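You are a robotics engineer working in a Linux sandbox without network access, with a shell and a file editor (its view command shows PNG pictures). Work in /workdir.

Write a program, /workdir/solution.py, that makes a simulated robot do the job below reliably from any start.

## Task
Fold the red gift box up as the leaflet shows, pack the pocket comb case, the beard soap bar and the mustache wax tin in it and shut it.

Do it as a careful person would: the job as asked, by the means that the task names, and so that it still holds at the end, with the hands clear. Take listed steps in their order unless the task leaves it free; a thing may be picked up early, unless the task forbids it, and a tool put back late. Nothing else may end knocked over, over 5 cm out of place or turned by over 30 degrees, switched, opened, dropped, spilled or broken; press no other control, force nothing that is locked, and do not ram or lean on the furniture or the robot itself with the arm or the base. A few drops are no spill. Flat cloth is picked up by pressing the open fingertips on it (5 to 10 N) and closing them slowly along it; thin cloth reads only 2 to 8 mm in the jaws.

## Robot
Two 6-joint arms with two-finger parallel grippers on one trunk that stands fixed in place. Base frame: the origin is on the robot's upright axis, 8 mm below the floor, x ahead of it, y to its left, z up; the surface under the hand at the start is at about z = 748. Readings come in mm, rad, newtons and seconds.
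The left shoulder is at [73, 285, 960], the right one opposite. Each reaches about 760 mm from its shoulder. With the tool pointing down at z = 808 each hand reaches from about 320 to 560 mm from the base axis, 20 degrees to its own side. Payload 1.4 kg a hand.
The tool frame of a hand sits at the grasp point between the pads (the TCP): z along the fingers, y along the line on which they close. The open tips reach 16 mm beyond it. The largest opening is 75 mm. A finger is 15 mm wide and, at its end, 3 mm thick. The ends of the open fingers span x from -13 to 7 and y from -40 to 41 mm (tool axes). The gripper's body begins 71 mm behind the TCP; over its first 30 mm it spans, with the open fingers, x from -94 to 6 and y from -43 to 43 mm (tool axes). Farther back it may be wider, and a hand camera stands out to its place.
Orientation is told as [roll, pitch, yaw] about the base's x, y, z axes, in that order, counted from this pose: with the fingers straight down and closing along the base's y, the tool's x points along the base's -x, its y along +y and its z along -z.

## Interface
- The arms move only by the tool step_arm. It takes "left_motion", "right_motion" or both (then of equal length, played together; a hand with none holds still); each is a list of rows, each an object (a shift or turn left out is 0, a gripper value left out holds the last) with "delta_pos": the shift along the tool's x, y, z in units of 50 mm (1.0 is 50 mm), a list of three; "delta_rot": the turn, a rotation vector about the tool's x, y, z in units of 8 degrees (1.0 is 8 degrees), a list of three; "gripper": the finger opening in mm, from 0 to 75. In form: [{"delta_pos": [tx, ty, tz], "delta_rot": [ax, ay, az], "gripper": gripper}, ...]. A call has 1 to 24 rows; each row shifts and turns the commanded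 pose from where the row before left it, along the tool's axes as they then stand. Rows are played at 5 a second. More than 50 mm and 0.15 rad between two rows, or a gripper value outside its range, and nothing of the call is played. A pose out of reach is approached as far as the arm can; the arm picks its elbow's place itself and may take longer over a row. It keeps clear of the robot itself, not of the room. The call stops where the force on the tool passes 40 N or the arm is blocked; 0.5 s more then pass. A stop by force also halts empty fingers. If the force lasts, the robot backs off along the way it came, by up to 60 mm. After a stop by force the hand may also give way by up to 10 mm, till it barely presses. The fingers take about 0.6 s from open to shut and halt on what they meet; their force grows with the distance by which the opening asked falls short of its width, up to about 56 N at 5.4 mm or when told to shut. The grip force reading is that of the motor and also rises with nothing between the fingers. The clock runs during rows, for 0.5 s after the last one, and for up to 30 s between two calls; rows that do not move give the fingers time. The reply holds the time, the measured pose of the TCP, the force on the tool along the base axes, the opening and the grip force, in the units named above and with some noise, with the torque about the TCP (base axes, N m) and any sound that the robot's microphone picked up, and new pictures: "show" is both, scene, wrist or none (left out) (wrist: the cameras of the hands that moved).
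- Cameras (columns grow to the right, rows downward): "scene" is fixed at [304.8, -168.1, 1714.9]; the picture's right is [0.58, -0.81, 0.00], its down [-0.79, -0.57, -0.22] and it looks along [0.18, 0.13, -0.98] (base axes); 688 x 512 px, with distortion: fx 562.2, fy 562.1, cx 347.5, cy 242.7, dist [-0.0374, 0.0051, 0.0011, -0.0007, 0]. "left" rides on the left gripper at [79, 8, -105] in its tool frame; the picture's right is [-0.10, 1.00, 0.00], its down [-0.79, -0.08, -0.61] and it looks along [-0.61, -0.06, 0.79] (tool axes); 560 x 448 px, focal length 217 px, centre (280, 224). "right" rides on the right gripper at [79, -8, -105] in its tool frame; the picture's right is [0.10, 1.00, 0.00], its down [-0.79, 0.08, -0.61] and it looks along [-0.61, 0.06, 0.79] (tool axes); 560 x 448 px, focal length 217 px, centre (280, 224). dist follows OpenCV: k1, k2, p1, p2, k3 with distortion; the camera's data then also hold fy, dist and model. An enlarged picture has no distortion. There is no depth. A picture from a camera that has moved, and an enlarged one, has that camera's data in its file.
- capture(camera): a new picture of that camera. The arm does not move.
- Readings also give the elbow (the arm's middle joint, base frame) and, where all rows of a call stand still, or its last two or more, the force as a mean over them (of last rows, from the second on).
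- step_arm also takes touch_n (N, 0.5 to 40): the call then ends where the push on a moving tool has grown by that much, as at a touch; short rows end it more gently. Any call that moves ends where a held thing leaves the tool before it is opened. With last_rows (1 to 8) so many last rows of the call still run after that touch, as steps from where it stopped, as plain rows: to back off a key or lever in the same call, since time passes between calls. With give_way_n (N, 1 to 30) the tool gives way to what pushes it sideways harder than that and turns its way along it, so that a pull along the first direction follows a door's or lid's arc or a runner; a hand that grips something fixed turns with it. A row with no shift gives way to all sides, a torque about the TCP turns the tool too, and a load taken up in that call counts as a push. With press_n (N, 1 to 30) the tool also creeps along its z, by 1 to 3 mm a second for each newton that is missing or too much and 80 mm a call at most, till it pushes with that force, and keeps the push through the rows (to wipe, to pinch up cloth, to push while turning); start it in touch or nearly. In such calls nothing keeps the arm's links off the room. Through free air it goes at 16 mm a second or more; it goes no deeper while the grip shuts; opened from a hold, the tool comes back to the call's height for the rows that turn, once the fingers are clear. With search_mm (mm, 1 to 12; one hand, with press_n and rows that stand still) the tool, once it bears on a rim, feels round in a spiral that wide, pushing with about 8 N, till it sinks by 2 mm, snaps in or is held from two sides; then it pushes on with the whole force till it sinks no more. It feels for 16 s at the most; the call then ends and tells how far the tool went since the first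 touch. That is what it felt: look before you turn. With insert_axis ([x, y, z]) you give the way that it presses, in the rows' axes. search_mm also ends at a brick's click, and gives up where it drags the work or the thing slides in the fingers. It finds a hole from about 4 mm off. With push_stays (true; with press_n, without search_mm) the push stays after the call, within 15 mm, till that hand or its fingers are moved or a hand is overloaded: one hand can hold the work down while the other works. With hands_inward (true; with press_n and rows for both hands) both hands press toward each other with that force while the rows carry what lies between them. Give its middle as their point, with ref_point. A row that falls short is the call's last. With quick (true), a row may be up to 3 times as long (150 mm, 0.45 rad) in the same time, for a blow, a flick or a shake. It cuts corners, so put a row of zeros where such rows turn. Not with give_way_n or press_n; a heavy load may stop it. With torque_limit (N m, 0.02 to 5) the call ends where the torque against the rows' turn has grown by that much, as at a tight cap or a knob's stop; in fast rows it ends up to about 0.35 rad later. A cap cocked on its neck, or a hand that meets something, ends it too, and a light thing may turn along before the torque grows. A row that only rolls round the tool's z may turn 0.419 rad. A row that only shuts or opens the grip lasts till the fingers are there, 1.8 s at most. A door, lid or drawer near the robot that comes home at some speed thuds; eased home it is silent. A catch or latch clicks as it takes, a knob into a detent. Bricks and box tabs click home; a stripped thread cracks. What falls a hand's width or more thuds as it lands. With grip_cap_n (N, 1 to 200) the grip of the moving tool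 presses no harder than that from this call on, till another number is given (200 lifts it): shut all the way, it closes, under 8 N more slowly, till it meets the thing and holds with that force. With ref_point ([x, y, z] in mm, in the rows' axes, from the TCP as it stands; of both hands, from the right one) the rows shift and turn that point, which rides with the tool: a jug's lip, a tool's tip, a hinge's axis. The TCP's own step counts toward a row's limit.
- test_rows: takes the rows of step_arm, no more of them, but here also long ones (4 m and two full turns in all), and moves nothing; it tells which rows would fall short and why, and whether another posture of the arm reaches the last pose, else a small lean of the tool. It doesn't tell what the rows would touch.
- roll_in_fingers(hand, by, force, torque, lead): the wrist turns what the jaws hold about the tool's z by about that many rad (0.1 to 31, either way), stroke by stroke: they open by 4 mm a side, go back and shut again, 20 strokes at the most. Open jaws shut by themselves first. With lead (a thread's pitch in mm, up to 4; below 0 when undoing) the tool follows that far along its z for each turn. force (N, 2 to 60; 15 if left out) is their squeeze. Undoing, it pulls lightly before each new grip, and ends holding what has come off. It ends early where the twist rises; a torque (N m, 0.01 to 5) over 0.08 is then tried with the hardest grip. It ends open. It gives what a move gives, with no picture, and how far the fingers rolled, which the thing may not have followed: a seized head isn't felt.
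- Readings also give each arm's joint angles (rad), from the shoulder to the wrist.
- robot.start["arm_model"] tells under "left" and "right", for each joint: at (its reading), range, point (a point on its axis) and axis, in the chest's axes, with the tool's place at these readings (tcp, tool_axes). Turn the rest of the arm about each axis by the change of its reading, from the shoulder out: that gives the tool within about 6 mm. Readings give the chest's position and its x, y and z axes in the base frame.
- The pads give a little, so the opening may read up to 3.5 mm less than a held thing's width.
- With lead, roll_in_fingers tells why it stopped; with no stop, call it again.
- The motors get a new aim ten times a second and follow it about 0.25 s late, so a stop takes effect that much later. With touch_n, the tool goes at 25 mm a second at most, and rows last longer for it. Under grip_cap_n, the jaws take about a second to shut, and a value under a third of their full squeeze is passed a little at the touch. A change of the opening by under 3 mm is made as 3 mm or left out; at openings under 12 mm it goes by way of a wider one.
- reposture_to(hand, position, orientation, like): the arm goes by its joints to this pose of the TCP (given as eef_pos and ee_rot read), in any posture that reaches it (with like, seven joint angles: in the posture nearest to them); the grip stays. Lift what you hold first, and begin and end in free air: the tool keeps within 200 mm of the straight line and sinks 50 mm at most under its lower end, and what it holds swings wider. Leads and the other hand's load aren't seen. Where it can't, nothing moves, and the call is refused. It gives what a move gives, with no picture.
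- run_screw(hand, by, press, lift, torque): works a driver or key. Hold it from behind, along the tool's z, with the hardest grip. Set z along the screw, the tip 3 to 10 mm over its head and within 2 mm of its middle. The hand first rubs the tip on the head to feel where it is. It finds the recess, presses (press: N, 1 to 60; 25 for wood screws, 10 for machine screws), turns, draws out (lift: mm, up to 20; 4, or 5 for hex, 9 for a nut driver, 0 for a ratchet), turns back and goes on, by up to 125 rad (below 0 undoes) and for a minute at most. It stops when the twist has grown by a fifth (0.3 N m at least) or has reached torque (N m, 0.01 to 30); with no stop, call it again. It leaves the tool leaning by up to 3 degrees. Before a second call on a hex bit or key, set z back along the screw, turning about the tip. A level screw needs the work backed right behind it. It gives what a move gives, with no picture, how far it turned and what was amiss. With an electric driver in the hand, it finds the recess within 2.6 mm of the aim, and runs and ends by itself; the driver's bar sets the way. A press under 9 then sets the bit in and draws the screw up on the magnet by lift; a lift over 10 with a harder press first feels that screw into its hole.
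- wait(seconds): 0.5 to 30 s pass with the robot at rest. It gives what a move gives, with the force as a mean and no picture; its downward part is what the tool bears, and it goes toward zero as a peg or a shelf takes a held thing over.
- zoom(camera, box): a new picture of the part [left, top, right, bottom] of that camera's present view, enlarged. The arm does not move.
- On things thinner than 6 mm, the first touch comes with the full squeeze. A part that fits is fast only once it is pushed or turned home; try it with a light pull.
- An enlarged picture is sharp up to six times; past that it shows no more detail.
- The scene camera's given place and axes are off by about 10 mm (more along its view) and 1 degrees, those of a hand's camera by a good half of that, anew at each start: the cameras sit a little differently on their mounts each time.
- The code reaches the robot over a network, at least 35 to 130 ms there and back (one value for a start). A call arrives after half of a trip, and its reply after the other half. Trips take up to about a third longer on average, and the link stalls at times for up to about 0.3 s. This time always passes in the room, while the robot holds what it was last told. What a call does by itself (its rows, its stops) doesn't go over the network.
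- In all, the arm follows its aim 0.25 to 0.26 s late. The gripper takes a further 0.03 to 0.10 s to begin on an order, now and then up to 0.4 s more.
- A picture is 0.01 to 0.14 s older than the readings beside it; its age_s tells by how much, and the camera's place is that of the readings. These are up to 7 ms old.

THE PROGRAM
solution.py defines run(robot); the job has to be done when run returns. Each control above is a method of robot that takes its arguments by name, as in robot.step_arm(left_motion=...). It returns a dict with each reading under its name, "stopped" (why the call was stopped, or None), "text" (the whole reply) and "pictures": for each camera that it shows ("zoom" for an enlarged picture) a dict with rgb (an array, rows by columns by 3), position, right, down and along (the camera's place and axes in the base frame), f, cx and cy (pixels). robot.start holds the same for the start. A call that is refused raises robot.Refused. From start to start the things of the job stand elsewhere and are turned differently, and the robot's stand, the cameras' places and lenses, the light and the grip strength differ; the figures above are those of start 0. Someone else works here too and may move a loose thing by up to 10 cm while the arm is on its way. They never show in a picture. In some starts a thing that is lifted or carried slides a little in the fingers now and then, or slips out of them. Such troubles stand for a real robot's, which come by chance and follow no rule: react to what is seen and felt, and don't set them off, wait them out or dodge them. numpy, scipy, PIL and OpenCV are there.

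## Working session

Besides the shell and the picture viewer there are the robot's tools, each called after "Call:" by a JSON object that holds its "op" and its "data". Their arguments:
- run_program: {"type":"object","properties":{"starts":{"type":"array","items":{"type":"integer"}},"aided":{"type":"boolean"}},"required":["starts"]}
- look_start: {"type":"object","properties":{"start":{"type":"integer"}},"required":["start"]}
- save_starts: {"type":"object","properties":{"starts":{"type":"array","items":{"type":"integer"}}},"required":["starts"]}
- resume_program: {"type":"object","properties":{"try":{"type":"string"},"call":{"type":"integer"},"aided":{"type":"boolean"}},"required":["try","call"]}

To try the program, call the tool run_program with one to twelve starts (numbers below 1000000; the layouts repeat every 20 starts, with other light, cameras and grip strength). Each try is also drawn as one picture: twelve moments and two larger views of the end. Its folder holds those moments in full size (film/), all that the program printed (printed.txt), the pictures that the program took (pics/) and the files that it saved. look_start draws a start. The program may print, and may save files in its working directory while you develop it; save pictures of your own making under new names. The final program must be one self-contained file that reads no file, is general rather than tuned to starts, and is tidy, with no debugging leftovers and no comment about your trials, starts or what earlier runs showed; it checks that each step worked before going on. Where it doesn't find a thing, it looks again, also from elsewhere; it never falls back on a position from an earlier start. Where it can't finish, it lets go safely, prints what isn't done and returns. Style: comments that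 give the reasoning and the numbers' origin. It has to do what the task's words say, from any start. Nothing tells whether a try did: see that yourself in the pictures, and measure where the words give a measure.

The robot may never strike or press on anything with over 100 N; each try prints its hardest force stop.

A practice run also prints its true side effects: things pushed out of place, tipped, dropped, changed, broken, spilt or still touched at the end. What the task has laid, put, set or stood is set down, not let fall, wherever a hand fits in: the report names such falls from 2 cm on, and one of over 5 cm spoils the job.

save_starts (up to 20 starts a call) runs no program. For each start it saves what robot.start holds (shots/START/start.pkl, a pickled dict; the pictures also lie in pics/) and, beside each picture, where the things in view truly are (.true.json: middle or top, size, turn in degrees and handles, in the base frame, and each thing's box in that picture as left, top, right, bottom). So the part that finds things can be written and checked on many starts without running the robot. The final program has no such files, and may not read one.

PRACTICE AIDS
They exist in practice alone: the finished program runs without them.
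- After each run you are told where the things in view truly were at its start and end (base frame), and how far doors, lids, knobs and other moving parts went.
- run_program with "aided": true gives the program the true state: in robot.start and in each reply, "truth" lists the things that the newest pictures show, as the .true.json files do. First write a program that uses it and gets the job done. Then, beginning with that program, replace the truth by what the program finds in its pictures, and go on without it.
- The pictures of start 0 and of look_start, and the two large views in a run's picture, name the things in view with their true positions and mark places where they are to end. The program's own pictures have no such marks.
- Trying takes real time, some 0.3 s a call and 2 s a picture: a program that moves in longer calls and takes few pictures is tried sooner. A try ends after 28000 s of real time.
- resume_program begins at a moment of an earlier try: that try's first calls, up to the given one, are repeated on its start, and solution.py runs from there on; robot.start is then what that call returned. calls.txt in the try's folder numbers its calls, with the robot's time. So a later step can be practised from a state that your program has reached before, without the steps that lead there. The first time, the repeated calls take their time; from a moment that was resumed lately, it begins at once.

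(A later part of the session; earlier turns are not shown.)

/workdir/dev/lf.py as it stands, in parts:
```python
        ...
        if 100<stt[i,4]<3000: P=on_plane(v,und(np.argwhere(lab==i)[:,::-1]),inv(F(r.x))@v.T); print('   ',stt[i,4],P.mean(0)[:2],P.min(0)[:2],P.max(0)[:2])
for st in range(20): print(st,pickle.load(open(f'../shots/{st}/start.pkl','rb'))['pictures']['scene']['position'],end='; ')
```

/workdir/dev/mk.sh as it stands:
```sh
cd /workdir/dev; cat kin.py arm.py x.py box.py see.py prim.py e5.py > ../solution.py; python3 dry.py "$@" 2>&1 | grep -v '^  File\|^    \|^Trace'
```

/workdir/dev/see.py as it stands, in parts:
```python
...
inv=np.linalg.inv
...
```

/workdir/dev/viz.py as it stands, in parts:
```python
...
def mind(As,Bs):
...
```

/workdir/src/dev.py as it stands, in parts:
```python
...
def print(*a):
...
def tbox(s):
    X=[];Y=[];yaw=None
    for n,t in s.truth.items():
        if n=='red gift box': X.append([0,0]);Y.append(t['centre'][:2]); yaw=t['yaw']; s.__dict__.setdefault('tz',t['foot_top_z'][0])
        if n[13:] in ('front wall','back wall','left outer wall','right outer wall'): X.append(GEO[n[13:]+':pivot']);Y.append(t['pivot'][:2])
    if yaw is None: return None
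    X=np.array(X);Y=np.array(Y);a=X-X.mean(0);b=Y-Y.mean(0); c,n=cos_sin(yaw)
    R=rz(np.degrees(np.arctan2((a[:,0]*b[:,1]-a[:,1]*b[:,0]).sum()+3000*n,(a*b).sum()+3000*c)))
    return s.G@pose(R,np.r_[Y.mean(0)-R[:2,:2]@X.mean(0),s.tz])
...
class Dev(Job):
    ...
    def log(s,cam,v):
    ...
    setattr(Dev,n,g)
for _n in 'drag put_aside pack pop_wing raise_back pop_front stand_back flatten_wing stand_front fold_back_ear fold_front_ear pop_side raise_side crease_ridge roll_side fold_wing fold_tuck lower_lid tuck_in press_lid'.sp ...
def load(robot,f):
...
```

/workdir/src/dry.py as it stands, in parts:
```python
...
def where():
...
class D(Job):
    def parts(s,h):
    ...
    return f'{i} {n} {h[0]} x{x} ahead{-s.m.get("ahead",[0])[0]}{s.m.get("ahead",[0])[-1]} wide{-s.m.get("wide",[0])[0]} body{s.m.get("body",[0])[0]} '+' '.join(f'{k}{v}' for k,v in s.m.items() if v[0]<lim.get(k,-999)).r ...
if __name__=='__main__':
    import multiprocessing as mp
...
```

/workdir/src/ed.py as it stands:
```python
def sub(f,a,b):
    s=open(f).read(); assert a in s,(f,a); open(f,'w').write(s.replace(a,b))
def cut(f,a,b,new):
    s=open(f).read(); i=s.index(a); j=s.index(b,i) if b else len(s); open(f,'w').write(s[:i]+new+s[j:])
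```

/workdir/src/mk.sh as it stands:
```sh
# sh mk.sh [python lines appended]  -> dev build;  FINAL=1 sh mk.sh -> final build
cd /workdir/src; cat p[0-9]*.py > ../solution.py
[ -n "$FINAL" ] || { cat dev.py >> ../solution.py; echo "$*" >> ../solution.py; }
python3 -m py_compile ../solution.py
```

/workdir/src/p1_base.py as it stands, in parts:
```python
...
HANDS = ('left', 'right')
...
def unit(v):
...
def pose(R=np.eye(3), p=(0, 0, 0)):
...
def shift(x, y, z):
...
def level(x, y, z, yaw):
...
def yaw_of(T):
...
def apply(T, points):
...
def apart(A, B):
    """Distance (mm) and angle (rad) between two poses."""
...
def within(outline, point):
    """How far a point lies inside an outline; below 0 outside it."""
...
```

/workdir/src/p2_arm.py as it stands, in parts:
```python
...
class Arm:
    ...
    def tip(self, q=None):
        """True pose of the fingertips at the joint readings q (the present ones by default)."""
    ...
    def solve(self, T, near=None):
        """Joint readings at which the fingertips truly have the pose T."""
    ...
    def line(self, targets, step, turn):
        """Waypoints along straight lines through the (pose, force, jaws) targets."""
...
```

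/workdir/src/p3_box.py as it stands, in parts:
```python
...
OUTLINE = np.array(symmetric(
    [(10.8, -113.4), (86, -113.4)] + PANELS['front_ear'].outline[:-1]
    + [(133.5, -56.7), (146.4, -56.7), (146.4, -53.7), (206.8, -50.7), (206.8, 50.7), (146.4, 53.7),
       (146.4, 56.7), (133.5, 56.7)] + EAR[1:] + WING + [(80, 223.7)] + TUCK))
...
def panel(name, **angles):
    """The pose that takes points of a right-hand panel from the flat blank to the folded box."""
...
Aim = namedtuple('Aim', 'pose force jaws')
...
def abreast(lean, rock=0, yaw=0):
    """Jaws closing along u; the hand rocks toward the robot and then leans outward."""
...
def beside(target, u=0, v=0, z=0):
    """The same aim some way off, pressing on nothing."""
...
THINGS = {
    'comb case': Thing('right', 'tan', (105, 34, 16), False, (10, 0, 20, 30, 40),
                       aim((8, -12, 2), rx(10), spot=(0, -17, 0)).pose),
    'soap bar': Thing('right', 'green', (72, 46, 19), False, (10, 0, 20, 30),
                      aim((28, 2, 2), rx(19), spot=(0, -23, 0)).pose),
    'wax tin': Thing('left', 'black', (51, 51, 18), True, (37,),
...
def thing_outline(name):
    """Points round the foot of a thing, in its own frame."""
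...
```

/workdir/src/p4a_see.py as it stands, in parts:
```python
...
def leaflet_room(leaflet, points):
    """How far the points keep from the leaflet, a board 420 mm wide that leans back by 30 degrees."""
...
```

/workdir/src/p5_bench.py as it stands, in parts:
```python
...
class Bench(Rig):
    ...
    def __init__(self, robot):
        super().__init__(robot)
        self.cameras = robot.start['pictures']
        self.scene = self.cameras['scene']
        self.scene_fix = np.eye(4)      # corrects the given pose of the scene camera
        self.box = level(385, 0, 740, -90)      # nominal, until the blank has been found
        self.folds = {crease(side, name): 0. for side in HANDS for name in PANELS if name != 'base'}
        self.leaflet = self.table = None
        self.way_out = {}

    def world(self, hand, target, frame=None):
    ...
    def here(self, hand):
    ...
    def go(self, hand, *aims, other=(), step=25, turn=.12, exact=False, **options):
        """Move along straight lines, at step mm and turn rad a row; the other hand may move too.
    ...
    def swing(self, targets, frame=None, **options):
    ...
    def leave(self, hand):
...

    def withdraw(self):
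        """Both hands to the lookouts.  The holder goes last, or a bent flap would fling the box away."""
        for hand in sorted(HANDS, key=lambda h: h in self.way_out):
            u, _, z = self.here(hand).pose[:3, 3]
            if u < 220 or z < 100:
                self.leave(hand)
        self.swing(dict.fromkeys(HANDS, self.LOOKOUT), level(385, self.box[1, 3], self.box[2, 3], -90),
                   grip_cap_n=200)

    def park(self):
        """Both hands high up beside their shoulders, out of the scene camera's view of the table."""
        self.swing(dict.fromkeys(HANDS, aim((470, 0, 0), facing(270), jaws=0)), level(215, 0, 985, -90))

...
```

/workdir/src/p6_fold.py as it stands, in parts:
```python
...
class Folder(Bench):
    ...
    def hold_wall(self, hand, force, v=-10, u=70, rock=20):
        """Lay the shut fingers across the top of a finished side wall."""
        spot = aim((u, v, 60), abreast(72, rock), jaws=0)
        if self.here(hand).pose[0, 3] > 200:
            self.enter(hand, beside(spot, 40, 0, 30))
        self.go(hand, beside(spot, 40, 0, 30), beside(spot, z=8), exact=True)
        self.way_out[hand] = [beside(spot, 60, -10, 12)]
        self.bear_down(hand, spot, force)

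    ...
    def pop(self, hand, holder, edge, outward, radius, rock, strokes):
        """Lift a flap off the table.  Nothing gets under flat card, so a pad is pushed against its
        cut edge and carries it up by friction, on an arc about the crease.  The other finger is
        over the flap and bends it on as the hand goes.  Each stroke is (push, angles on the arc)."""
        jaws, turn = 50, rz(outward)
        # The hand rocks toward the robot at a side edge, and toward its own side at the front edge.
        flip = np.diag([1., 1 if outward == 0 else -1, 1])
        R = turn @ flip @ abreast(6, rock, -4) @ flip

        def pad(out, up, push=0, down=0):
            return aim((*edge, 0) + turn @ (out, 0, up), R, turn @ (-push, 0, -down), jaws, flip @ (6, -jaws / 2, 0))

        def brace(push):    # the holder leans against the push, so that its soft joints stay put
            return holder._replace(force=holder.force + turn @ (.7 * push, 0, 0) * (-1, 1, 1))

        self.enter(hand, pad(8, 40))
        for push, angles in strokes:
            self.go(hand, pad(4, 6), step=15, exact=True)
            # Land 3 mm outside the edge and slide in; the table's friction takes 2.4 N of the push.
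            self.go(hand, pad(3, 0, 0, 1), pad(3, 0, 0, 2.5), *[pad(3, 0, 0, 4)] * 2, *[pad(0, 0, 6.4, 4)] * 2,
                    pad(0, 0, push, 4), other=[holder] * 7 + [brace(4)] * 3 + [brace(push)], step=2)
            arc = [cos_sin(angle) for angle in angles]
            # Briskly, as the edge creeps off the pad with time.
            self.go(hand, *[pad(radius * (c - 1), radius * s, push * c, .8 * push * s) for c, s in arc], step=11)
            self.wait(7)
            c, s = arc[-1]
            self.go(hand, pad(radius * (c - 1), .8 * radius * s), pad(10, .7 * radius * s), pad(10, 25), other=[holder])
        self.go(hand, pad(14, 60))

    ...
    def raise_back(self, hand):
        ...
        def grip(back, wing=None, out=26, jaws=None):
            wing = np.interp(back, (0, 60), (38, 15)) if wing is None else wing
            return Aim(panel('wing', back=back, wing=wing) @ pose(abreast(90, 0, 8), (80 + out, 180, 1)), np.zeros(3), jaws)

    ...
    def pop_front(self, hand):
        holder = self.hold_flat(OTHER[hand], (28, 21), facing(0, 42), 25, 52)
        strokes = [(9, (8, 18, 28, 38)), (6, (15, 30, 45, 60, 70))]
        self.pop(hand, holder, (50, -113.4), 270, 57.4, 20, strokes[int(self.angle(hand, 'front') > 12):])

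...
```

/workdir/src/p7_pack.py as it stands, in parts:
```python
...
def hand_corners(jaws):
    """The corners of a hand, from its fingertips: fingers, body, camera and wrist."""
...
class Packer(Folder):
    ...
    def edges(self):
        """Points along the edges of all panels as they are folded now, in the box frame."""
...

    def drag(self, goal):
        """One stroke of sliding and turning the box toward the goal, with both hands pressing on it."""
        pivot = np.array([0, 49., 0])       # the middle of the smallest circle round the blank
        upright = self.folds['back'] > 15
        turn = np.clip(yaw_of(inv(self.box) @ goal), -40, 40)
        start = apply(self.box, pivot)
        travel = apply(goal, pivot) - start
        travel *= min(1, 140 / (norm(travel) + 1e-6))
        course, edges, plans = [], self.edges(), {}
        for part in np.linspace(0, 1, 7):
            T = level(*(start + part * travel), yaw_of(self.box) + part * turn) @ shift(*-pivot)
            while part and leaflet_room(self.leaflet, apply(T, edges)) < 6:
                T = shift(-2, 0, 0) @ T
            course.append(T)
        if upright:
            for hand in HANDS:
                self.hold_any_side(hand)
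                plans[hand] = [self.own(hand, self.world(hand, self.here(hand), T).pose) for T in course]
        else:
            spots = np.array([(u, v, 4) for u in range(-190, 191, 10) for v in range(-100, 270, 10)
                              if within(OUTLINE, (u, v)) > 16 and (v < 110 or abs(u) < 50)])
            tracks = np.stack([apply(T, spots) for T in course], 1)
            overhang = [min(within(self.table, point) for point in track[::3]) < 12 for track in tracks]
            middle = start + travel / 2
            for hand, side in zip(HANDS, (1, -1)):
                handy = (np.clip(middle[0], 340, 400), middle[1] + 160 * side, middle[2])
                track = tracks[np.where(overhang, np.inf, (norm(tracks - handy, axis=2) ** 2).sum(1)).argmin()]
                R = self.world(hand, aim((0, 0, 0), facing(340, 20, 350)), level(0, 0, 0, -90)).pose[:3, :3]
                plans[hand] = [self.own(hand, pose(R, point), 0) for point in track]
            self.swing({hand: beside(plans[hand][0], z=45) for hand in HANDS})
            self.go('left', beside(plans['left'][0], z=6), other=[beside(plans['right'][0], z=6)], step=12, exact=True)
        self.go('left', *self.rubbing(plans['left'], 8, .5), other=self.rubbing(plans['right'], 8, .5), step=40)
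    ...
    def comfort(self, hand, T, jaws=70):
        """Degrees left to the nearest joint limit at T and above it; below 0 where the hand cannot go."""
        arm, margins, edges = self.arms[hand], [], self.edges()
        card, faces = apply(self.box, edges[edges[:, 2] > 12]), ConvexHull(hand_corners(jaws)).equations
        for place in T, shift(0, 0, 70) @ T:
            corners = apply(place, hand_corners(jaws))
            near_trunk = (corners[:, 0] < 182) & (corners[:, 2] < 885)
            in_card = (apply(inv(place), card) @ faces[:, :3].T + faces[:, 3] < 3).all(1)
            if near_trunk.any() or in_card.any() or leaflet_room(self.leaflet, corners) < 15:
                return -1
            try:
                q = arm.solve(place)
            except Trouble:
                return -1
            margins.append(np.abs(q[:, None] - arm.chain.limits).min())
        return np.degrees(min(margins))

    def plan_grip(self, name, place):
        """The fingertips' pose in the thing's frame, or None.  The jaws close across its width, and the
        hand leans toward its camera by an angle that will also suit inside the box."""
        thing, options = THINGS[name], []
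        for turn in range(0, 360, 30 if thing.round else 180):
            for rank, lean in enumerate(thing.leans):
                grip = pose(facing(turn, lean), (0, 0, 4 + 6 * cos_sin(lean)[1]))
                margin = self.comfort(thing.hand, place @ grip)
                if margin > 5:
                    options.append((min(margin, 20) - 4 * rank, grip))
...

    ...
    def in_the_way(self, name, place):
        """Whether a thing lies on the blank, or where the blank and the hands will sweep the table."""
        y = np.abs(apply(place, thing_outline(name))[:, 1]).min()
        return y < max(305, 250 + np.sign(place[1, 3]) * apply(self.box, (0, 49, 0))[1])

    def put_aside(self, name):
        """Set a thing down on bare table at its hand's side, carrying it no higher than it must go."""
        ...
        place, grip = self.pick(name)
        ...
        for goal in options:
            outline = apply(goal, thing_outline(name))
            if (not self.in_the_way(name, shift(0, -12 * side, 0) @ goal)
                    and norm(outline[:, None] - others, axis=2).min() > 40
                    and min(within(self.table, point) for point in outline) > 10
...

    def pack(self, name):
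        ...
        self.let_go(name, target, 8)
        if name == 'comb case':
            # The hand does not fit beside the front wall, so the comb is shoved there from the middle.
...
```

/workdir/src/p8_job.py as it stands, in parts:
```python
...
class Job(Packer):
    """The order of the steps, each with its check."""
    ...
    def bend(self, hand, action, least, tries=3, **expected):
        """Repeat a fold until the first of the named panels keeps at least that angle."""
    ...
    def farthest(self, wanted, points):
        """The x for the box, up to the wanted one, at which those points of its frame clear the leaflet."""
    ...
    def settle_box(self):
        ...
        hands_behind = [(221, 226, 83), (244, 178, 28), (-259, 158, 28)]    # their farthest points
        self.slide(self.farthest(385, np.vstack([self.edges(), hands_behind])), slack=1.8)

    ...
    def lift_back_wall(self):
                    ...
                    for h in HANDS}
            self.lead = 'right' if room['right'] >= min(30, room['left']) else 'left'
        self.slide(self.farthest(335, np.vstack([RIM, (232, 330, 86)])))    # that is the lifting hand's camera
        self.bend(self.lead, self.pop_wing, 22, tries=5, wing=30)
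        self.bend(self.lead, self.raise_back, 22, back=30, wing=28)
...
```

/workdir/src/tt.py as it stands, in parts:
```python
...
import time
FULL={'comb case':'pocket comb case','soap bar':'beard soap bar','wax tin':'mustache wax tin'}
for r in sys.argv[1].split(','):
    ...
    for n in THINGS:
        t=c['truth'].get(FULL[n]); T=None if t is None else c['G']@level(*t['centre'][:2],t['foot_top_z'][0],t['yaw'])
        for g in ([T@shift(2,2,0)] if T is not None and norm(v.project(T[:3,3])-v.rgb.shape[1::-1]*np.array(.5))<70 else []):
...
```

```bash
cd /workdir/src && python3 - <<'E'
from ed import *
sub('p6_fold.py',"""            return Aim(panel('wing', back=back, wing=wing) @ pose(abreast(90, 0, 8), (80 + out, 180, 1)), np.zeros(3), jaws)""","""            R = abreast(90, 0, np.interp(back, (0, 70), (-10, 8)))
            return Aim(panel('wing', back=back, wing=wing) @ pose(R, (80 + out, 180, 1)), np.zeros(3), jaws)""")
cut('p5_bench.py','    def withdraw(','    def park(','''    def withdraw(self):
        """Both hands to the lookouts.  The holder goes last, or a bent flap would fling the box away."""
        nominal = level(385, 0, self.box[2, 3], -90)
        for hand in sorted(HANDS, key=lambda h: h in self.way_out):
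            u, _, z = self.here(hand).pose[:3, 3]
            if self.folding and (u < 220 or z < 100):
                self.leave(hand)
            elif z < 70:
                self.go(hand, beside(self.here(hand), z=75 - z))
        self.swing(dict.fromkeys(HANDS, self.LOOKOUT), nominal, grip_cap_n=200)

''')
sub('p5_bench.py',"        self.way_out = {}\n","        self.folding = False            # from then on the box stays square before the robot\n        self.way_out = {}               # of the hand that holds the box\n")
sub('p8_job.py',"        self.bend(self.lead, self.pop_wing,","        self.folding = True\n        self.bend(self.lead, self.pop_wing,")
sub('p8_job.py',"room['right'] >= min(30, room['left'])","room['right'] >= min(0, room['left'] - 15)")
sub('p7_pack.py',"        upright = self.folds['back'] > 15\n","")
sub('p7_pack.py',"        if upright:","        if self.folding:")
E
cat > sim.py <<'E'
# whole job in an ideal world, for every layout: reach, logic and clearances.  python3 sim.py "range(20)" [seed] [last step]
import dry; from dry import *
import json,pickle,traceback
cv2.setNumThreads(1); np.set_printoptions(suppress=True,precision=0)
FULL={'comb case':'pocket comb case','soap bar':'beard soap bar','wax tin':'mustache wax tin'}
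class S(Job):
    def play(s,paths,**o):
        n=max(map(len,paths.values())); w=s.tag+'/'+dry.where().split('<')[0]
        def rec(k,v,lim):
            if v<lim and v<s.m.get((k,s.tag),(999,))[0]: s.m[k,s.tag]=(round(v),w)
        for k in range(n):
            for h,p in paths.items():
                a=s.arms[h]
                if p: a.goal=p[min(k,len(p)-1)]; a.q=a.goal.q; a.width=max(a.goal.jaws,s.grab)
            if k%4==2 or k==n-1:
                pp={h:D.parts(s,h) for h in HANDS}
                if apart(s.arms['left'].tip(),s.arms['right'].tip())[0]<300: rec('gap',viz.mind(pp['left'],pp['right'])[0],8)
                for h in paths:
                    P=np.vstack(pp[h][:-2]); rec('body',np.hypot(np.maximum(P[:,0]-130,0),np.maximum(P[:,2]-830,0))[np.abs(P[:,1])<330].min(initial=99)-42,4)
                    rec('low',min(Q[:,2].min() for Q in pp[h][2:4]+pp[h][6:])-s.box[2,3],10); rec('leaf',leaflet_room(s.leaflet,P[P[:,2]<s.box[2,3]+265]) if (P[:,2]<s.box[2,3]+265).any() else 99,6); rec('wall',600-np.abs(np.vstack(pp[h])[:,1]).max(),0)
                    for nm,T in s.true.items():
                        if nm!=s.arg and not (s.folding and abs(T[1,3])<100): rec(nm[:4],norm(np.maximum(np.abs(apply(inv(T),P))-np.array(THINGS[nm].size)*(.5,.5,1),0),axis=1).min(),6)
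    def settle(s,h): pass
    def wait(s,t): pass
    def held_view(s,n): pass
    def hand_view(s,*a): return s
    def find(s,n): s.tag='find'; s.park(); return s.true[n]
    def pick(s,n): r=Job.pick(s,n); s.grip=r[1]; return r
    def let_go(s,n,t,sp): s.true[n]=s.world(THINGS[n].hand,t).pose@inv(s.grip); Job.let_go(s,n,t,sp); s.grab=0
    def fetch(s,n,p):
        h=THINGS[n].hand; Job.fetch(s,n,p); s.true[n]=level(*s.arms[h].tip()[:2,3],p[2,3],yaw_of(p)); s.log.append('fetch')
    def inspect(s,ex):
        s.folds.update(ex); s.box=s.box@level(*s.rng.normal(0,2.5,2),0,s.rng.normal(0,1)) if s.folding or s.tag=='drag' else s.box
        if leaflet_room(s.leaflet,apply(s.box,s.edges()))<-3: s.log.append('CARD-LEAF')
def tagged(n):
    f=getattr(Job,n)
    def g(s,a):
        s.tag=n; s.arg=a if isinstance(a,str) else ''
        if n in('drag','put_aside'): s.log.append(n[0].upper()+s.arg[:1])
        try: return f(s,a)
        except Trouble as t:
            if 'drawn' not in str(t): s.log.append('[%s %s]'%(' '.join('%s:%s'%(f.name,f.line[:28]) for f in traceback.extract_tb(t.__traceback__)[1:2]),str(t)[4:]))
            raise
    setattr(S,n,g)
for n in 'drag put_aside pack pop_wing raise_back pop_front stand_back flatten_wing stand_front fold_back_ear fold_front_ear pop_side raise_side crease_ridge roll_side fold_wing fold_tuck lower_lid tuck_in press_lid'.split(): tagged(n)
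_r=S.roll_side
def roll(s,h): _r(s,h); s.clicks+=2
S.roll_side=roll; dry.print=lambda *a:None
LEAF={0:(704,-79,-99),2:(640,-86,-91),3:(582,74,-88),7:(662,85,-96),11:(581,-163,-98),1:(640,-25,-88),4:(625,105,-86),5:(590,0,-92),6:(625,40,-88),8:(670,-165,-98),9:(665,45,-95),10:(670,155,-101),12:(645,-120,-87),13:(595,-50,-104),14:(595,-70,-100),15:(640,80,-80),16:(715,-40,-90),17:(690,-80,-87),18:(670,-40,-86),19:(680,-150,-88)}
def one(i,seed,last):
    T={t['name']:t for f in glob.glob(f'/workdir/shots/{i}/pics/*.true.json') for t in json.load(open(f))['things']}; P=lambda t:level(*t['centre'][:2],t['foot_top_z'][0],t['yaw'])
    class R: start=pickle.load(open(f'/workdir/shots/{i}/start.pkl','rb'))
    s=S(R); s.rng=np.random.default_rng(i+100*seed); s.box=P(T['red gift box']); s.true={n:P(T[FULL[n]]) for n in THINGS}; s.m={}; s.log=[]; s.grab=0; s.arg=s.tag=''
    if seed:
        n=list(THINGS)[s.rng.integers(3)]; s.true[n]=shift(*s.rng.uniform(-60,60,2),0)@s.true[n]
    for a in s.arms.values(): a.offsets=np.radians(s.rng.normal(0,1,6)*[.5,.5,.5,2.2,2.2,2.2])
    s.leaflet=level(*LEAF[i][:2],s.box[2,3],LEAF[i][2]); e={16:280,0:258,8:250,9:240,18:235,19:245}.get(i,170); s.table=np.array([(e,-520),(700,-520),(700,520),(e,520)])
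    try:
        for step in Job.STEPS[1:]:
            getattr(s,step)(); s.log.append('.')
            if step==last: break
    except (Trouble,Failure) as t: s.log.append('FAIL %s %s'%(t,[f.name for f in traceback.extract_tb(t.__traceback__)[1:4]]))
    L=[x for k,x in enumerate(s.log) if len(x)<8 or x[:25] not in [y[:25] for y in s.log[:k]]]
    return f'{i} {s.lead[0]} '+''.join(L)+' '+' '.join('%s%d@%s'%(k[0],*v) for k,v in s.m.items())
if __name__=='__main__':
    import multiprocessing as mp
    a=sys.argv+['0','']
    with mp.Pool(2) as p: print(*p.starmap(one,[(i,int(a[2]),a[3]) for i in eval(a[1])],1),sep='\n')
E
export OMP_NUM_THREADS=1 OPENBLAS_NUM_THREADS=1; time python3 sim.py "range(20)" 0 lift_front_wall 2>&1 | cut -c1-330
```

```text
0 r PcfetchPcPw.D.D. gap6@pop_front/pop:26
1 r PcPw.D.D. gap6@pop_front/pop:26
2 r Pc.D.D. gap6@pop_front/pop:26
3 r PcPwPsfetchPs.DDDDD.D. gap6@pop_front/pop:26
4 r PwPcPs.D.D. gap6@pop_front/pop:26
5 r PwPcPs.D.D. gap6@pop_front/pop:26
6 r Pc.DD.D. gap6@pop_front/pop:26
7 r PsPcPw.D.D. gap6@pop_front/pop:26
8 r PwCARD-LEAF.D.D. gap6@pop_front/pop:26
9 r PcPs.DD.D. gap6@pop_front/pop:26
10 r PsPc.D.D. gap6@pop_front/pop:26
11 r PsPc[put_aside: e is no room for the comb case]PcPcPcPcPcFAIL could not move the comb case aside ['clear_table', 'until'] 
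12 r PwPcPs.D.D. gap6@pop_front/pop:26
13 l PsPc.D.D. gap6@pop_front/pop:26
14 r PcPs[put_aside: e is no room for the soap bar]PsPsPsPsPsFAIL could not move the soap bar aside ['clear_table', 'until'] 
15 r PsPwfetchPwPc.DDD.D. gap6@pop_front/pop:26
16 r PcPs[put_aside: e is no room for the soap bar]PsPsPsPsPsFAIL could not move the soap bar aside ['clear_table', 'until'] 
17 r Pc.D.D. gap6@pop_front/pop:26
18 r PwPcPs.D.D. gap6@pop_front/pop:26
19 r PsPw.DD.D. gap6@pop_front/pop:26
real	0m25.935s
user	0m49.885s
sys	0m0.082s
```

```bash
cd /workdir/src && python3 - <<'E'
from ed import *
sub('p6_fold.py',"self.go(hand, pad(14, 60))","self.go(hand, beside(pad(12, 60), 15))")
cut('p7_pack.py',"        y = np.abs(apply(place, thing_outline(name))","    def put_aside",'''        outline = apply(place, thing_outline(name))
        return np.abs(outline[:, 1]).min() < 305 or any(
            within(OUTLINE, point) > -25 for T in self.course(level(335, 0, self.box[2, 3], -90))
            for point in apply(inv(T), outline))

''')
cut('p7_pack.py',"    def drag(","        if self.folding:",'''    def course(self, goal, most_travel=np.inf, most_turn=180):
        """Poses of the box on its way toward the goal; it gives way to the leaflet."""
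        pivot = np.array([0, 49., 0])       # the middle of the smallest circle round the blank
        turn = np.clip(yaw_of(inv(self.box) @ goal), -most_turn, most_turn)
        start = apply(self.box, pivot)
        travel = apply(goal, pivot) - start
        travel = unit(travel) * min(norm(travel), most_travel)
        course, edges = [self.box], self.edges()
        for part in np.linspace(0, 1, 7)[1:]:
            T = level(*(start + part * travel), yaw_of(self.box) + part * turn) @ shift(*-pivot)
            while leaflet_room(self.leaflet, apply(T, edges)) < 6:
                T = shift(-2, 0, 0) @ T
            course.append(T)
        return course

    def drag(self, goal):
        """One stroke of sliding and turning the box toward the goal, with both hands pressing on it."""
        course, plans = self.course(goal, 140, 40), {}
''')
sub('p7_pack.py',"middle = start + travel / 2","middle = apply(course[3], (0, 49, 0))")
sub('p7_pack.py','''            if (not self.in_the_way(name, shift(0, -12 * side, 0) @ goal)
                    and norm(outline[:, None] - others, axis=2).min() > 40''','''            if (norm(outline[:, None] - others, axis=2).min() > 40
                    and not self.in_the_way(name, shift(0, -12 * side, 0) @ goal)''')
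E
export OMP_NUM_THREADS=1 OPENBLAS_NUM_THREADS=1; time python3 sim.py "range(20)" 1 2>&1 | cut -c1-400
```

```text
0 r PcfetchPcPw.D.D....D.... gap6@pop_front/pop:26
1 r PcPw.D.D........ gap6@pop_front/pop:26 body1@lower_lid/leave:3
2 r Pc.D.D....D.... gap6@pop_front/pop:26 body-1@fold_tuck/leave:3 body-11@lower_lid/leave:3
3 r PcPwPs[put_aside: right hand cannot reach [ 201. -205.  821.]]PsPsPsPsPsFAIL could not move the soap bar aside ['clear_table', 'until'] 
4 r PcPwPs.D.D.....D... gap6@pop_front/pop:26
5 r PwPs.D.D.......D. gap6@pop_front/pop:26 body-12@fold_tuck/leave:3
6 r Pc.DD.D.....fetch.D.. gap6@pop_front/pop:26
7 r PsPcPw.D.D........ gap6@pop_front/pop:26
8 r PwCARD-LEAF.D.D.....fetch... gap6@pop_front/pop:26 wall-31@pack/fetch:11
9 r PcPs.DD.D...D....D. gap6@pop_front/pop:26
10 r PsPc.D.D....D.... gap6@pop_front/pop:26
11 l PsPcPw.DD.D.....D... gap6@pop_front/pop:26 body-8@lower_lid/leave:3
12 r PwPsPc.D.D........ gap6@pop_front/pop:26
13 l PsPc.D.D........ gap6@pop_front/pop:26
14 l PsPw.DD.D........ gap6@pop_front/pop:26
15 r PsPwfetchPwPc.DDD.D....D.... gap6@pop_front/pop:26
16 r PcPsPw.DD.D.D...D.... gap6@pop_front/pop:26
17 r Pc.D.D...D..... gap6@pop_front/pop:26
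18 r PwPcPs.D.D..D..D.... gap6@pop_front/pop:26
19 r PsPw.DD.D....D.... gap6@pop_front/pop:26
real	2m3.230s
user	3m55.972s
sys	0m0.124s
```

```bash
cd /workdir/src && python3 - <<'E'
from ed import *
sub('p6_fold.py',"(28, 21), facing","(28, 25), facing")
sub('p6_fold.py',"[beside(spot, 60, -10, 12)]","[beside(spot, 60, -15 - v / 2, 14)]")
sub('p8_job.py',"self.farthest(385, np.vstack","self.farthest(390, np.vstack")
cut('p7_pack.py',"        arm, margins, edges =","    def plan_grip",'''        arm, joints, edges = self.arms[hand], [], self.edges()
        card, faces = apply(self.box, edges[edges[:, 2] > 12]), ConvexHull(hand_corners(jaws)).equations
        for place in T, shift(0, 0, 70) @ T:
            corners = apply(place, hand_corners(jaws))
            near_trunk = (corners[:, 0] < 182) & (corners[:, 2] < 885)
            in_card = (apply(inv(place), card) @ faces[:, :3].T + faces[:, 3] < 3).all(1)
            beyond_table = np.abs(corners[:, 1]) > 590      # there may be a wall
            if near_trunk.any() or in_card.any() or beyond_table.any() or leaflet_room(self.leaflet, corners) < 15:
                return -1
            try:
                joints.append(arm.solve(place))
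            except Trouble:
                return -1
        if np.abs(joints[0] - joints[1]).max() > .6:        # the wrist would have to flip over on the way
            return -1
        return np.degrees(np.abs(np.array(joints)[..., None] - arm.chain.limits).min())

''')
E
export OMP_NUM_THREADS=1 OPENBLAS_NUM_THREADS=1; python3 sim.py "[3,8,2,5]" 1 2>&1 | cut -c1-300; for k in 2 3 4; do python3 sim.py "range(20)" $k lift_back_wall | grep -E "FAIL|\[|@" | cut -c1-300; done; sh mk.sh
```

```text
3 r PcPwPs[put_aside: right hand cannot reach [ 201. -205.  821.]]PsPsPsPsPsFAIL could not move the soap bar aside ['clear_table', 'until'] 
8 r PwCARD-LEAF.D.D.....fetch... wall-5@pack/swing:1
2 r Pc.D.D....D.... 
5 r PwPs.D.D.......D. body-2@fold_tuck/swing:1
15 r Pw[put_aside: left hand cannot reach [166. 262. 811.]]PwPwPwPwPwFAIL could not move the wax tin aside ['clear_table', 'until'] 
0 r Pc[put_aside: right hand cannot reach [ 620. -294.  792.]]PcPcPcPcPcFAIL could not move the comb case aside ['clear_table', 'until'] 
```

Call:
{"op": "run_program", "data": {"starts": [2,7,11], "aided": true}}

```text
start 2: the program ran to its end; ended at 1832 s after 1055 calls; force stops 0; side effects: none; picture: runs/098_start2/film.png
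truly, at the start (base frame, mm): red gift box middle [294.0, -11.0, 740.0], turned -96.0 degrees; pocket comb case middle [451.0, -274.0, 747.0], turned 103.0 degrees; red gift box inside top [298.0, -12.0, 741.0], turned -96.0 degrees; beard soap bar middle [376.0, -442.0, 749.0], turned -41.0 degrees; mustache wax tin middle [416.0, 338.0, 748.0], turned 178.0 degrees; red gift box front wall middle [210.0, -2.0, 740.0], turned to 0.0 degrees (shut 90.0, open 0.0); red gift box left outer wall middle [306.0, 106.0, 740.0], turned to -0.0 degrees (shut 90.0, open 0.0); red gift box left front ear middle [223.0, 107.0, 740.0], turned to -0.0 degrees (shut 90.0, open 0.0); red gift box left wall top middle [310.0, 137.0, 740.0], turned to 0.0 degrees (shut 90.0, open 0.0); red gift box right wall top middle [279.0, -159.0, 740.0], turned to 0.0 degrees (shut 90.0, open 0.0); red gift box right inner wall middle [276.0, -190.0, 740.0], turned to 0.0 degrees (shut 90.0, open 0.0); red gift box back wall middle [379.0, -20.0, 740.0], turned to -0.0 degrees (shut 90.0, open 0.0); red gift box right outer wall middle [282.0, -128.0, 740.0], turned to -0.0 degrees (shut 90.0, open 0.0); red gift box left back ear middle [389.0, 90.0, 740.0], turned to 0.0 degrees (shut 90.0, open 0.0); red gift box left inner wall middle [313.0, 167.0, 740.0], turned to 0.0 degrees (shut 90.0, open 0.0); red gift box right back ear middle [366.0, -130.0, 740.0], turned to 0.0 degrees (shut 90.0, open 0.0)
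truly, at the end (base frame, mm): red gift box middle [373.0, 32.0, 740.0], turned -109.0 degrees; red gift box inside top [377.0, 31.0, 741.0], turned -109.0 degrees; mustache wax tin middle [406.0, 65.0, 750.0], turned -141.0 degrees; red gift box left wall top middle [401.0, 114.0, 798.0], turned to 94.9 degrees (shut 90.0, open 0.0); red gift box left lid wing middle [396.0, 106.0, 783.0], turned to 95.9 degrees (shut 90.0, open 0.0); red gift box left outer wall middle [402.0, 116.0, 770.0], turned to 89.6 degrees (shut 90.0, open 0.0); red gift box left inner wall middle [400.0, 111.0, 770.0], turned to 84.4 degrees (shut 90.0, open 0.0); red gift box right wall top middle [345.0, -49.0, 798.0], turned to 95.3 degrees (shut 90.0, open 0.0); red gift box left back ear middle [431.0, 103.0, 768.0], turned to 89.5 degrees (shut 90.0, open 0.0); red gift box tuck flap middle [322.0, 50.0, 784.0], turned to 94.5 degrees (shut 90.0, open 0.0); red gift box right back ear middle [375.0, -60.0, 768.0], turned to 89.5 degrees (shut 90.0, open 0.0); red gift box right outer wall middle [344.0, -52.0, 770.0], turned to 89.6 degrees (shut 90.0, open 0.0); red gift box right lid wing middle [345.0, -41.0, 783.0], turned to 94.7 degrees (shut 90.0, open 0.0); red gift box front wall middle [320.0, 51.0, 769.0], turned to 89.2 degrees (shut 90.0, open 0.0); red gift box lid middle [375.0, 32.0, 804.0], turned to 84.1 degrees (shut 90.0, open 0.0); red gift box back wall middle [426.0, 14.0, 770.0], turned to 89.7 degrees (shut 90.0, open 0.0)
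truly, parts that move: red gift box front wall turns from 90 (shut) to 0 (open) degrees: 0 at the start, 0 to 152.7 on the way, 89.2 at the end; red gift box left outer wall turns from 90 (shut) to 0 (open) degrees: -0 at the start, -0.6 to 90.7 on the way, 89.6 at the end; red gift box left front ear turns from 90 (shut) to 0 (open) degrees: -0 at the start, -27.5 to 158.1 on the way, 89.5 at the end; red gift box left wall top turns from 90 (shut) to 0 (open) degrees: 0 at the start, -0.3 to 96 on the way, 94.9 at the end; red gift box right wall top turns from 90 (shut) to 0 (open) degrees: 0 at the start, -0.2 to 102.9 on the way, 95.3 at the end; red gift box right inner wall turns from 90 (shut) to 0 (open) degrees: 0 at the start, -0.1 to 109.1 on the way, 83.9 at the end; red gift box back wall turns from 90 (shut) to 0 (open) degrees: -0 at the start, -0 to 155.1 on the way, 89.7 at the end; red gift box right outer wall turns from 90 (shut) to 0 (open) degrees: -0 at the start, -2.7 to 90.5 on the way, 89.6 at the end

start 7: the program ran to its end; ended at 717 s after 442 calls; force stops 0; side effects: none; picture: runs/098_start7/film.png
truly, at the start (base frame, mm): red gift box middle [339.0, 69.0, 748.0], turned -112.0 degrees; pocket comb case middle [513.0, -251.0, 755.0], turned -8.0 degrees; red gift box inside top [342.0, 67.0, 749.0], turned -112.0 degrees; beard soap bar middle [342.0, -277.0, 756.0], turned -62.0 degrees; mustache wax tin middle [469.0, 218.0, 757.0], turned -138.0 degrees; red gift box front wall middle [260.0, 101.0, 748.0], turned to -0.0 degrees (shut 90.0, open 0.0); red gift box left front ear middle [304.0, 203.0, 748.0], turned to -0.0 degrees (shut 90.0, open 0.0); red gift box left outer wall middle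 [383.0, 177.0, 748.0], turned to -0.0 degrees (shut 90.0, open 0.0); red gift box left wall top middle [395.0, 206.0, 748.0], turned to 0.0 degrees (shut 90.0, open 0.0); red gift box back wall middle [417.0, 36.0, 748.0], turned to 0.0 degrees (shut 90.0, open 0.0); red gift box left inner wall middle [407.0, 235.0, 748.0], turned to 0.0 degrees (shut 90.0, open 0.0); red gift box left back ear middle [458.0, 139.0, 748.0], turned to 0.0 degrees (shut 90.0, open 0.0); red gift box right front ear middle [219.0, -2.0, 748.0], turned to -0.0 degrees (shut 90.0, open 0.0); red gift box right outer wall middle [294.0, -40.0, 748.0], turned to -0.0 degrees (shut 90.0, open 0.0); red gift box right wall top middle [282.0, -69.0, 748.0], turned to -0.0 degrees (shut 90.0, open 0.0); red gift box right back ear middle [374.0, -65.0, 748.0], turned to 0.0 degrees (shut 90.0, open 0.0)
truly, at the end (base frame, mm): red gift box middle [384.0, -3.0, 748.0], turned -89.0 degrees; pocket comb case middle [525.0, -382.0, 755.0], turned -68.0 degrees; red gift box inside top [388.0, -3.0, 749.0], turned -89.0 degrees; beard soap bar middle [425.0, -362.0, 756.0], turned -63.0 degrees; mustache wax tin middle [419.0, 359.0, 756.0], turned -108.0 degrees; red gift box right inner wall middle [388.0, -182.0, 748.0], turned to 0.0 degrees (shut 90.0, open 0.0); red gift box left inner wall middle [381.0, 177.0, 748.0], turned to 0.3 degrees (shut 90.0, open 0.0); red gift box right wall top middle [388.0, -151.0, 748.0], turned to -0.2 degrees (shut 90.0, open 0.0); red gift box right front ear middle [307.0, -115.0, 762.0], turned to -0.3 degrees (shut 90.0, open 0.0); red gift box left wall top middle [381.0, 146.0, 748.0], turned to -0.3 degrees (shut 90.0, open 0.0); red gift box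 left front ear middle [303.0, 106.0, 763.0], turned to 1.3 degrees (shut 90.0, open 0.0); red gift box right outer wall middle [387.0, -120.0, 748.0], turned to 0.1 degrees (shut 90.0, open 0.0); red gift box left outer wall middle [382.0, 115.0, 748.0], turned to 0.0 degrees (shut 90.0, open 0.0); red gift box right back ear middle [468.0, -111.0, 759.0], turned to -0.3 degrees (shut 90.0, open 0.0); red gift box left back ear middle [463.0, 110.0, 759.0], turned to -0.1 degrees (shut 90.0, open 0.0); red gift box right lid wing middle [545.0, -99.0, 800.0], turned to 21.2 degrees (shut 90.0, open 0.0)
truly, parts that move: red gift box front wall turns from 90 (shut) to 0 (open) degrees: -0 at the start, -0 to 60.2 on the way, 31.8 at the end; red gift box left front ear turns from 90 (shut) to 0 (open) degrees: -0 at the start, -0 to 1.3 on the way, 1.3 at the end; red gift box left outer wall turns from 90 (shut) to 0 (open) degrees: -0 at the start, -0.1 to 1.4 on the way, 0 at the end; red gift box left wall top turns from 90 (shut) to 0 (open) degrees: 0 at the start, -0.3 to 0 on the way, -0.3 at the end; red gift box back wall turns from 90 (shut) to 0 (open) degrees: 0 at the start, 0 to 66.8 on the way, 26.6 at the end; red gift box left inner wall turns from 90 (shut) to 0 (open) degrees: 0 at the start, 0 to 0.3 on the way, 0.3 at the end; red gift box left back ear turns from 90 (shut) to 0 (open) degrees: 0 at the start, -0.1 to 0.7 on the way, -0.1 at the end; red gift box right front ear turns from 90 (shut) to 0 (open) degrees: -0 at the start, -0.3 to -0 on the way, -0.3 at the end

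start 11: the program ran to its end; ended at 772 s after 468 calls; force stops 1, the hardest at 40 N; side effects: none; picture: runs/098_start11/film.png
truly, at the start (base frame, mm): red gift box middle [309.0, -145.0, 735.0], turned -131.0 degrees; pocket comb case middle [465.0, -308.0, 744.0], turned -64.0 degrees; red gift box inside top [312.0, -147.0, 736.0], turned -131.0 degrees; beard soap bar middle [317.0, -315.0, 746.0], turned 86.0 degrees; mustache wax tin middle [392.0, 194.0, 743.0], turned 111.0 degrees; red gift box right back ear middle [299.0, -283.0, 735.0], turned to -0.0 degrees (shut 90.0, open 0.0); red gift box left front ear middle [319.0, -7.0, 735.0], turned to -0.0 degrees (shut 90.0, open 0.0); red gift box right outer wall middle [232.0, -233.0, 735.0], turned to 0.0 degrees (shut 90.0, open 0.0); red gift box right wall top middle [211.0, -257.0, 735.0], turned to 0.0 degrees (shut 90.0, open 0.0); red gift box right inner wall middle [191.0, -280.0, 735.0], turned to 0.0 degrees (shut 90.0, open 0.0); red gift box front wall middle [245.0, -89.0, 735.0], turned to 0.0 degrees (shut 90.0, open 0.0); red gift box right lid wing middle [371.0, -333.0, 735.0], turned to -0.0 degrees (shut 90.0, open 0.0); red gift box back wall middle [373.0, -200.0, 735.0], turned to -0.0 degrees (shut 90.0, open 0.0); red gift box left outer wall middle [386.0, -56.0, 735.0], turned to -0.0 degrees (shut 90.0, open 0.0); red gift box left wall top middle [407.0, -32.0, 735.0], turned to -0.0 degrees (shut 90.0, open 0.0); red gift box right front ear middle [173.0, -173.0, 735.0], turned to 0.0 degrees (shut 90.0, open 0.0)
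truly, at the end (base frame, mm): red gift box middle [395.0, 11.0, 735.0], turned -90.0 degrees; pocket comb case middle [438.0, -436.0, 742.0], turned -5.0 degrees; red gift box inside top [399.0, 11.0, 736.0], turned -90.0 degrees; beard soap bar middle [298.0, -399.0, 744.0], turned 116.0 degrees; mustache wax tin middle [418.0, 361.0, 743.0], turned 142.0 degrees; red gift box left inner wall middle [396.0, 191.0, 736.0], turned to 1.1 degrees (shut 90.0, open 0.0); red gift box right inner wall middle [395.0, -168.0, 735.0], turned to 0.2 degrees (shut 90.0, open 0.0); red gift box left front ear middle [316.0, 122.0, 749.0], turned to -0.3 degrees (shut 90.0, open 0.0); red gift box left wall top middle [396.0, 160.0, 735.0], turned to 1.0 degrees (shut 90.0, open 0.0); red gift box right wall top middle [395.0, -137.0, 735.0], turned to -0.3 degrees (shut 90.0, open 0.0); red gift box right front ear middle [316.0, -99.0, 750.0], turned to 1.3 degrees (shut 90.0, open 0.0); red gift box left outer wall middle [396.0, 129.0, 735.0], turned to 0.0 degrees (shut 90.0, open 0.0); red gift box right outer wall middle [395.0, -106.0, 735.0], turned to 0.0 degrees (shut 90.0, open 0.0); red gift box left back ear middle [476.0, 122.0, 747.0], turned to -0.3 degrees (shut 90.0, open 0.0); red gift box right back ear middle [475.0, -99.0, 748.0], turned to 0.3 degrees (shut 90.0, open 0.0); red gift box front wall middle [315.0, 12.0, 750.0], turned to 30.3 degrees (shut 90.0, open 0.0)
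truly, parts that move: red gift box right back ear turns from 90 (shut) to 0 (open) degrees: -0 at the start, -0 to 0.6 on the way, 0.3 at the end; red gift box left front ear turns from 90 (shut) to 0 (open) degrees: -0 at the start, -0.3 to -0 on the way, -0.3 at the end; red gift box right outer wall turns from 90 (shut) to 0 (open) degrees: 0 at the start, -0.1 to 2.5 on the way, 0 at the end; red gift box right wall top turns from 90 (shut) to 0 (open) degrees: 0 at the start, -0.3 to 0.4 on the way, -0.3 at the end; red gift box right inner wall turns from 90 (shut) to 0 (open) degrees: 0 at the start, 0 to 0.4 on the way, 0.2 at the end; red gift box front wall turns from 90 (shut) to 0 (open) degrees: 0 at the start, 0 to 57.6 on the way, 30.3 at the end; red gift box right lid wing turns from 90 (shut) to 0 (open) degrees: -0 at the start, -0 to 0.1 on the way, 0.1 at the end; red gift box back wall turns from 90 (shut) to 0 (open) degrees: -0 at the start, -0 to 68.5 on the way, 29.8 at the end
```

```bash
cd /workdir/runs; tail -n 70 098*/o.txt | grep -v '^--' | cut -c1-250
```

```text
==> 098_start11/o.txt <==
cal 36 box [ 308.  -147.7  736. ] -131 gauge [-0.9 -3.2  2. ] leaflet [ 581.3 -163.4  -98. ]
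79 put_aside s sh0.67
104 put_aside c sh0.69
141 put_aside w sh0.69
  find err wax tin [-1.9 -4.9]
160 drag mv[ 0  8 -6]
175 drag mv[1 3 0]
208 pop_wing l Lw=2
243 pop_wing l Lw=29
273 raise_back l b=32 Lw=24
292 drag mv[  1 -11   0]
312 drag
  !! 328 pop:19 stopped in row 12 (right hand): the force on the tool passed its limit at 40 N (the readings are from after the stop)
fold the front: stopped in row 12 (right hand): the force on the tool passed its limit at 40 N (the readings are from after the stop); the commanded pose is now the measured one
335 pop_front l f=3
369 pop_front l mv[-4  4  0] f=4
405 pop_front l mv[-2  3  0] f=32
426 stand_back l b=25 Lw=11
447 stand_back l b=26 Lw=11
468 stand_back l b=26 Lw=11
FAILED 468 Failure('could not fold the back') ['stand_long_walls:1847', 'bend:1796', 'until:1784']
real 788 s

==> 098_start2/o.txt <==
cal 36 box [285.9 -12.7 741.7] -96 gauge [-8.1 -1.7  2.7] leaflet [640.1 -86.2 -91.1]
75 put_aside c
94 drag mv[0 4 0]
130 pop_wing r Rw=29
161 raise_back r mv[3 1 0] b=32 Rw=26
188 drag
223 pop_front r f=2
250 pop_front r f=2
282 pop_front r f=2
314 pop_front r f=32
335 stand_back r b=94 Lbe=-17 Rbe=-14 Rw=28
356 flatten_wing r Rw=-2
380 stand_front r f=90 Lfe=-13 Rfe=-13
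406 fold_back_ear r b=85 Rbe=91
430 fold_front_ear r Rfe=93
453 fold_back_ear l Lbe=96
478 fold_front_ear l Lfe=96
510 pop_side l Li=9(26) Lt=30(9)
531 raise_side l Li=11(29) Lo=47 Lt=28(9)
557 crease_ridge l Li=15(33) Lo=52 Lt=60(44)
  !! 590 bear_down:4 heard: click, click
596 roll_side l Lbe=82 Lfe=82(90) Li=96(92) Lo=91 Lt=91
627 pop_side r Ri=15(-0) Rt=-9(-0)
661 pop_side r Ri=10(20) Rt=24(13)
684 raise_side r Ri=30(23) Ro=48 Rt=8(17)
714 crease_ridge r mv[-5  0  0] Lbe=81(90) Lfe=81(90) Ri=22 Ro=52 Rt=57
  !! 742 roll_side:28 heard: click, click
758 roll_side r mv[-4 -1 -1] sh0.71 Rfe=106(90) Ri=86 Ro=90 Rt=99
798 pack c Rfe=115(90)
  in comb [  9 -17 174]
830 pack s Rfe=101(90) Ro=97(90)
  in soap [ 31  27 177]
872 pack w Rfe=100(90)
  in wax  [-41  18  88]
893 fold_wing l sh0.72 Lw=98 Rfe=101(90)
911 fold_wing r sh0.71 Rfe=100(90) Rw=95
935 fold_tuck r mv[-4 -1 -1] sh0.69 tk=129
957 lower_lid r mv[ -3 -20  -8] sh0.59 b=104(91) Lbe=117 Lw=113(96) l=28(46) Rfe=98(90) tk=94
984 lower_lid r mv[ -5 -10  -6] b=92 Lbe=96(90) Lw=96 l=50 Rbe=99(90) tk=79
1012 tuck_in r Lbe=89 Lw=103(96) l=75 Rbe=98(90) Rw=104(95) tk=97
1027 press_lid r mv[-4  2  0] Lw=119(96) l=84 Rbe=98(90) Rw=103(95)
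1041 press_lid r mv[-8  1 -1] Lw=118(96) l=85 Rbe=98(90) Rw=105(95)
1055 press_lid r mv[-4  2 -1] Lw=125(96) l=86 Rbe=98(90) Rw=141(95) tk=90(94)
FAILED 1055 Failure('could not fold the lid') ['shut_lid:1900', 'bend:1796', 'until:1784']
real 1933 s

==> 098_start7/o.txt <==
cal 36 box [335.7  68.1 748.5] -113 gauge [-3.2 -0.5  1.5] leaflet [662.6  85.  -96.1]
  !! 60 put_aside:19 stopped in row 7 (right hand): the held thing left the tool
move the soap bar aside: stopped in row 7 (right hand): the held thing left the tool; the commanded pose is now the measured one
66 put_aside s
97 put_aside s
127 put_aside c
159 put_aside w
175 drag mv[-11   0  -3]
190 drag
225 pop_wing r Rw=3
261 pop_wing r Rw=30
288 raise_back r b=31 Rw=26
314 drag mv[ 1 -6  0]
349 pop_front r f=2
380 pop_front r f=34
401 stand_back r b=23 Rw=24
422 stand_back r b=23 Rw=24
442 stand_back r b=23 Rw=24
FAILED 442 Failure('could not fold the back') ['stand_long_walls:1847', 'bend:1796', 'until:1784']
real 717 s
```

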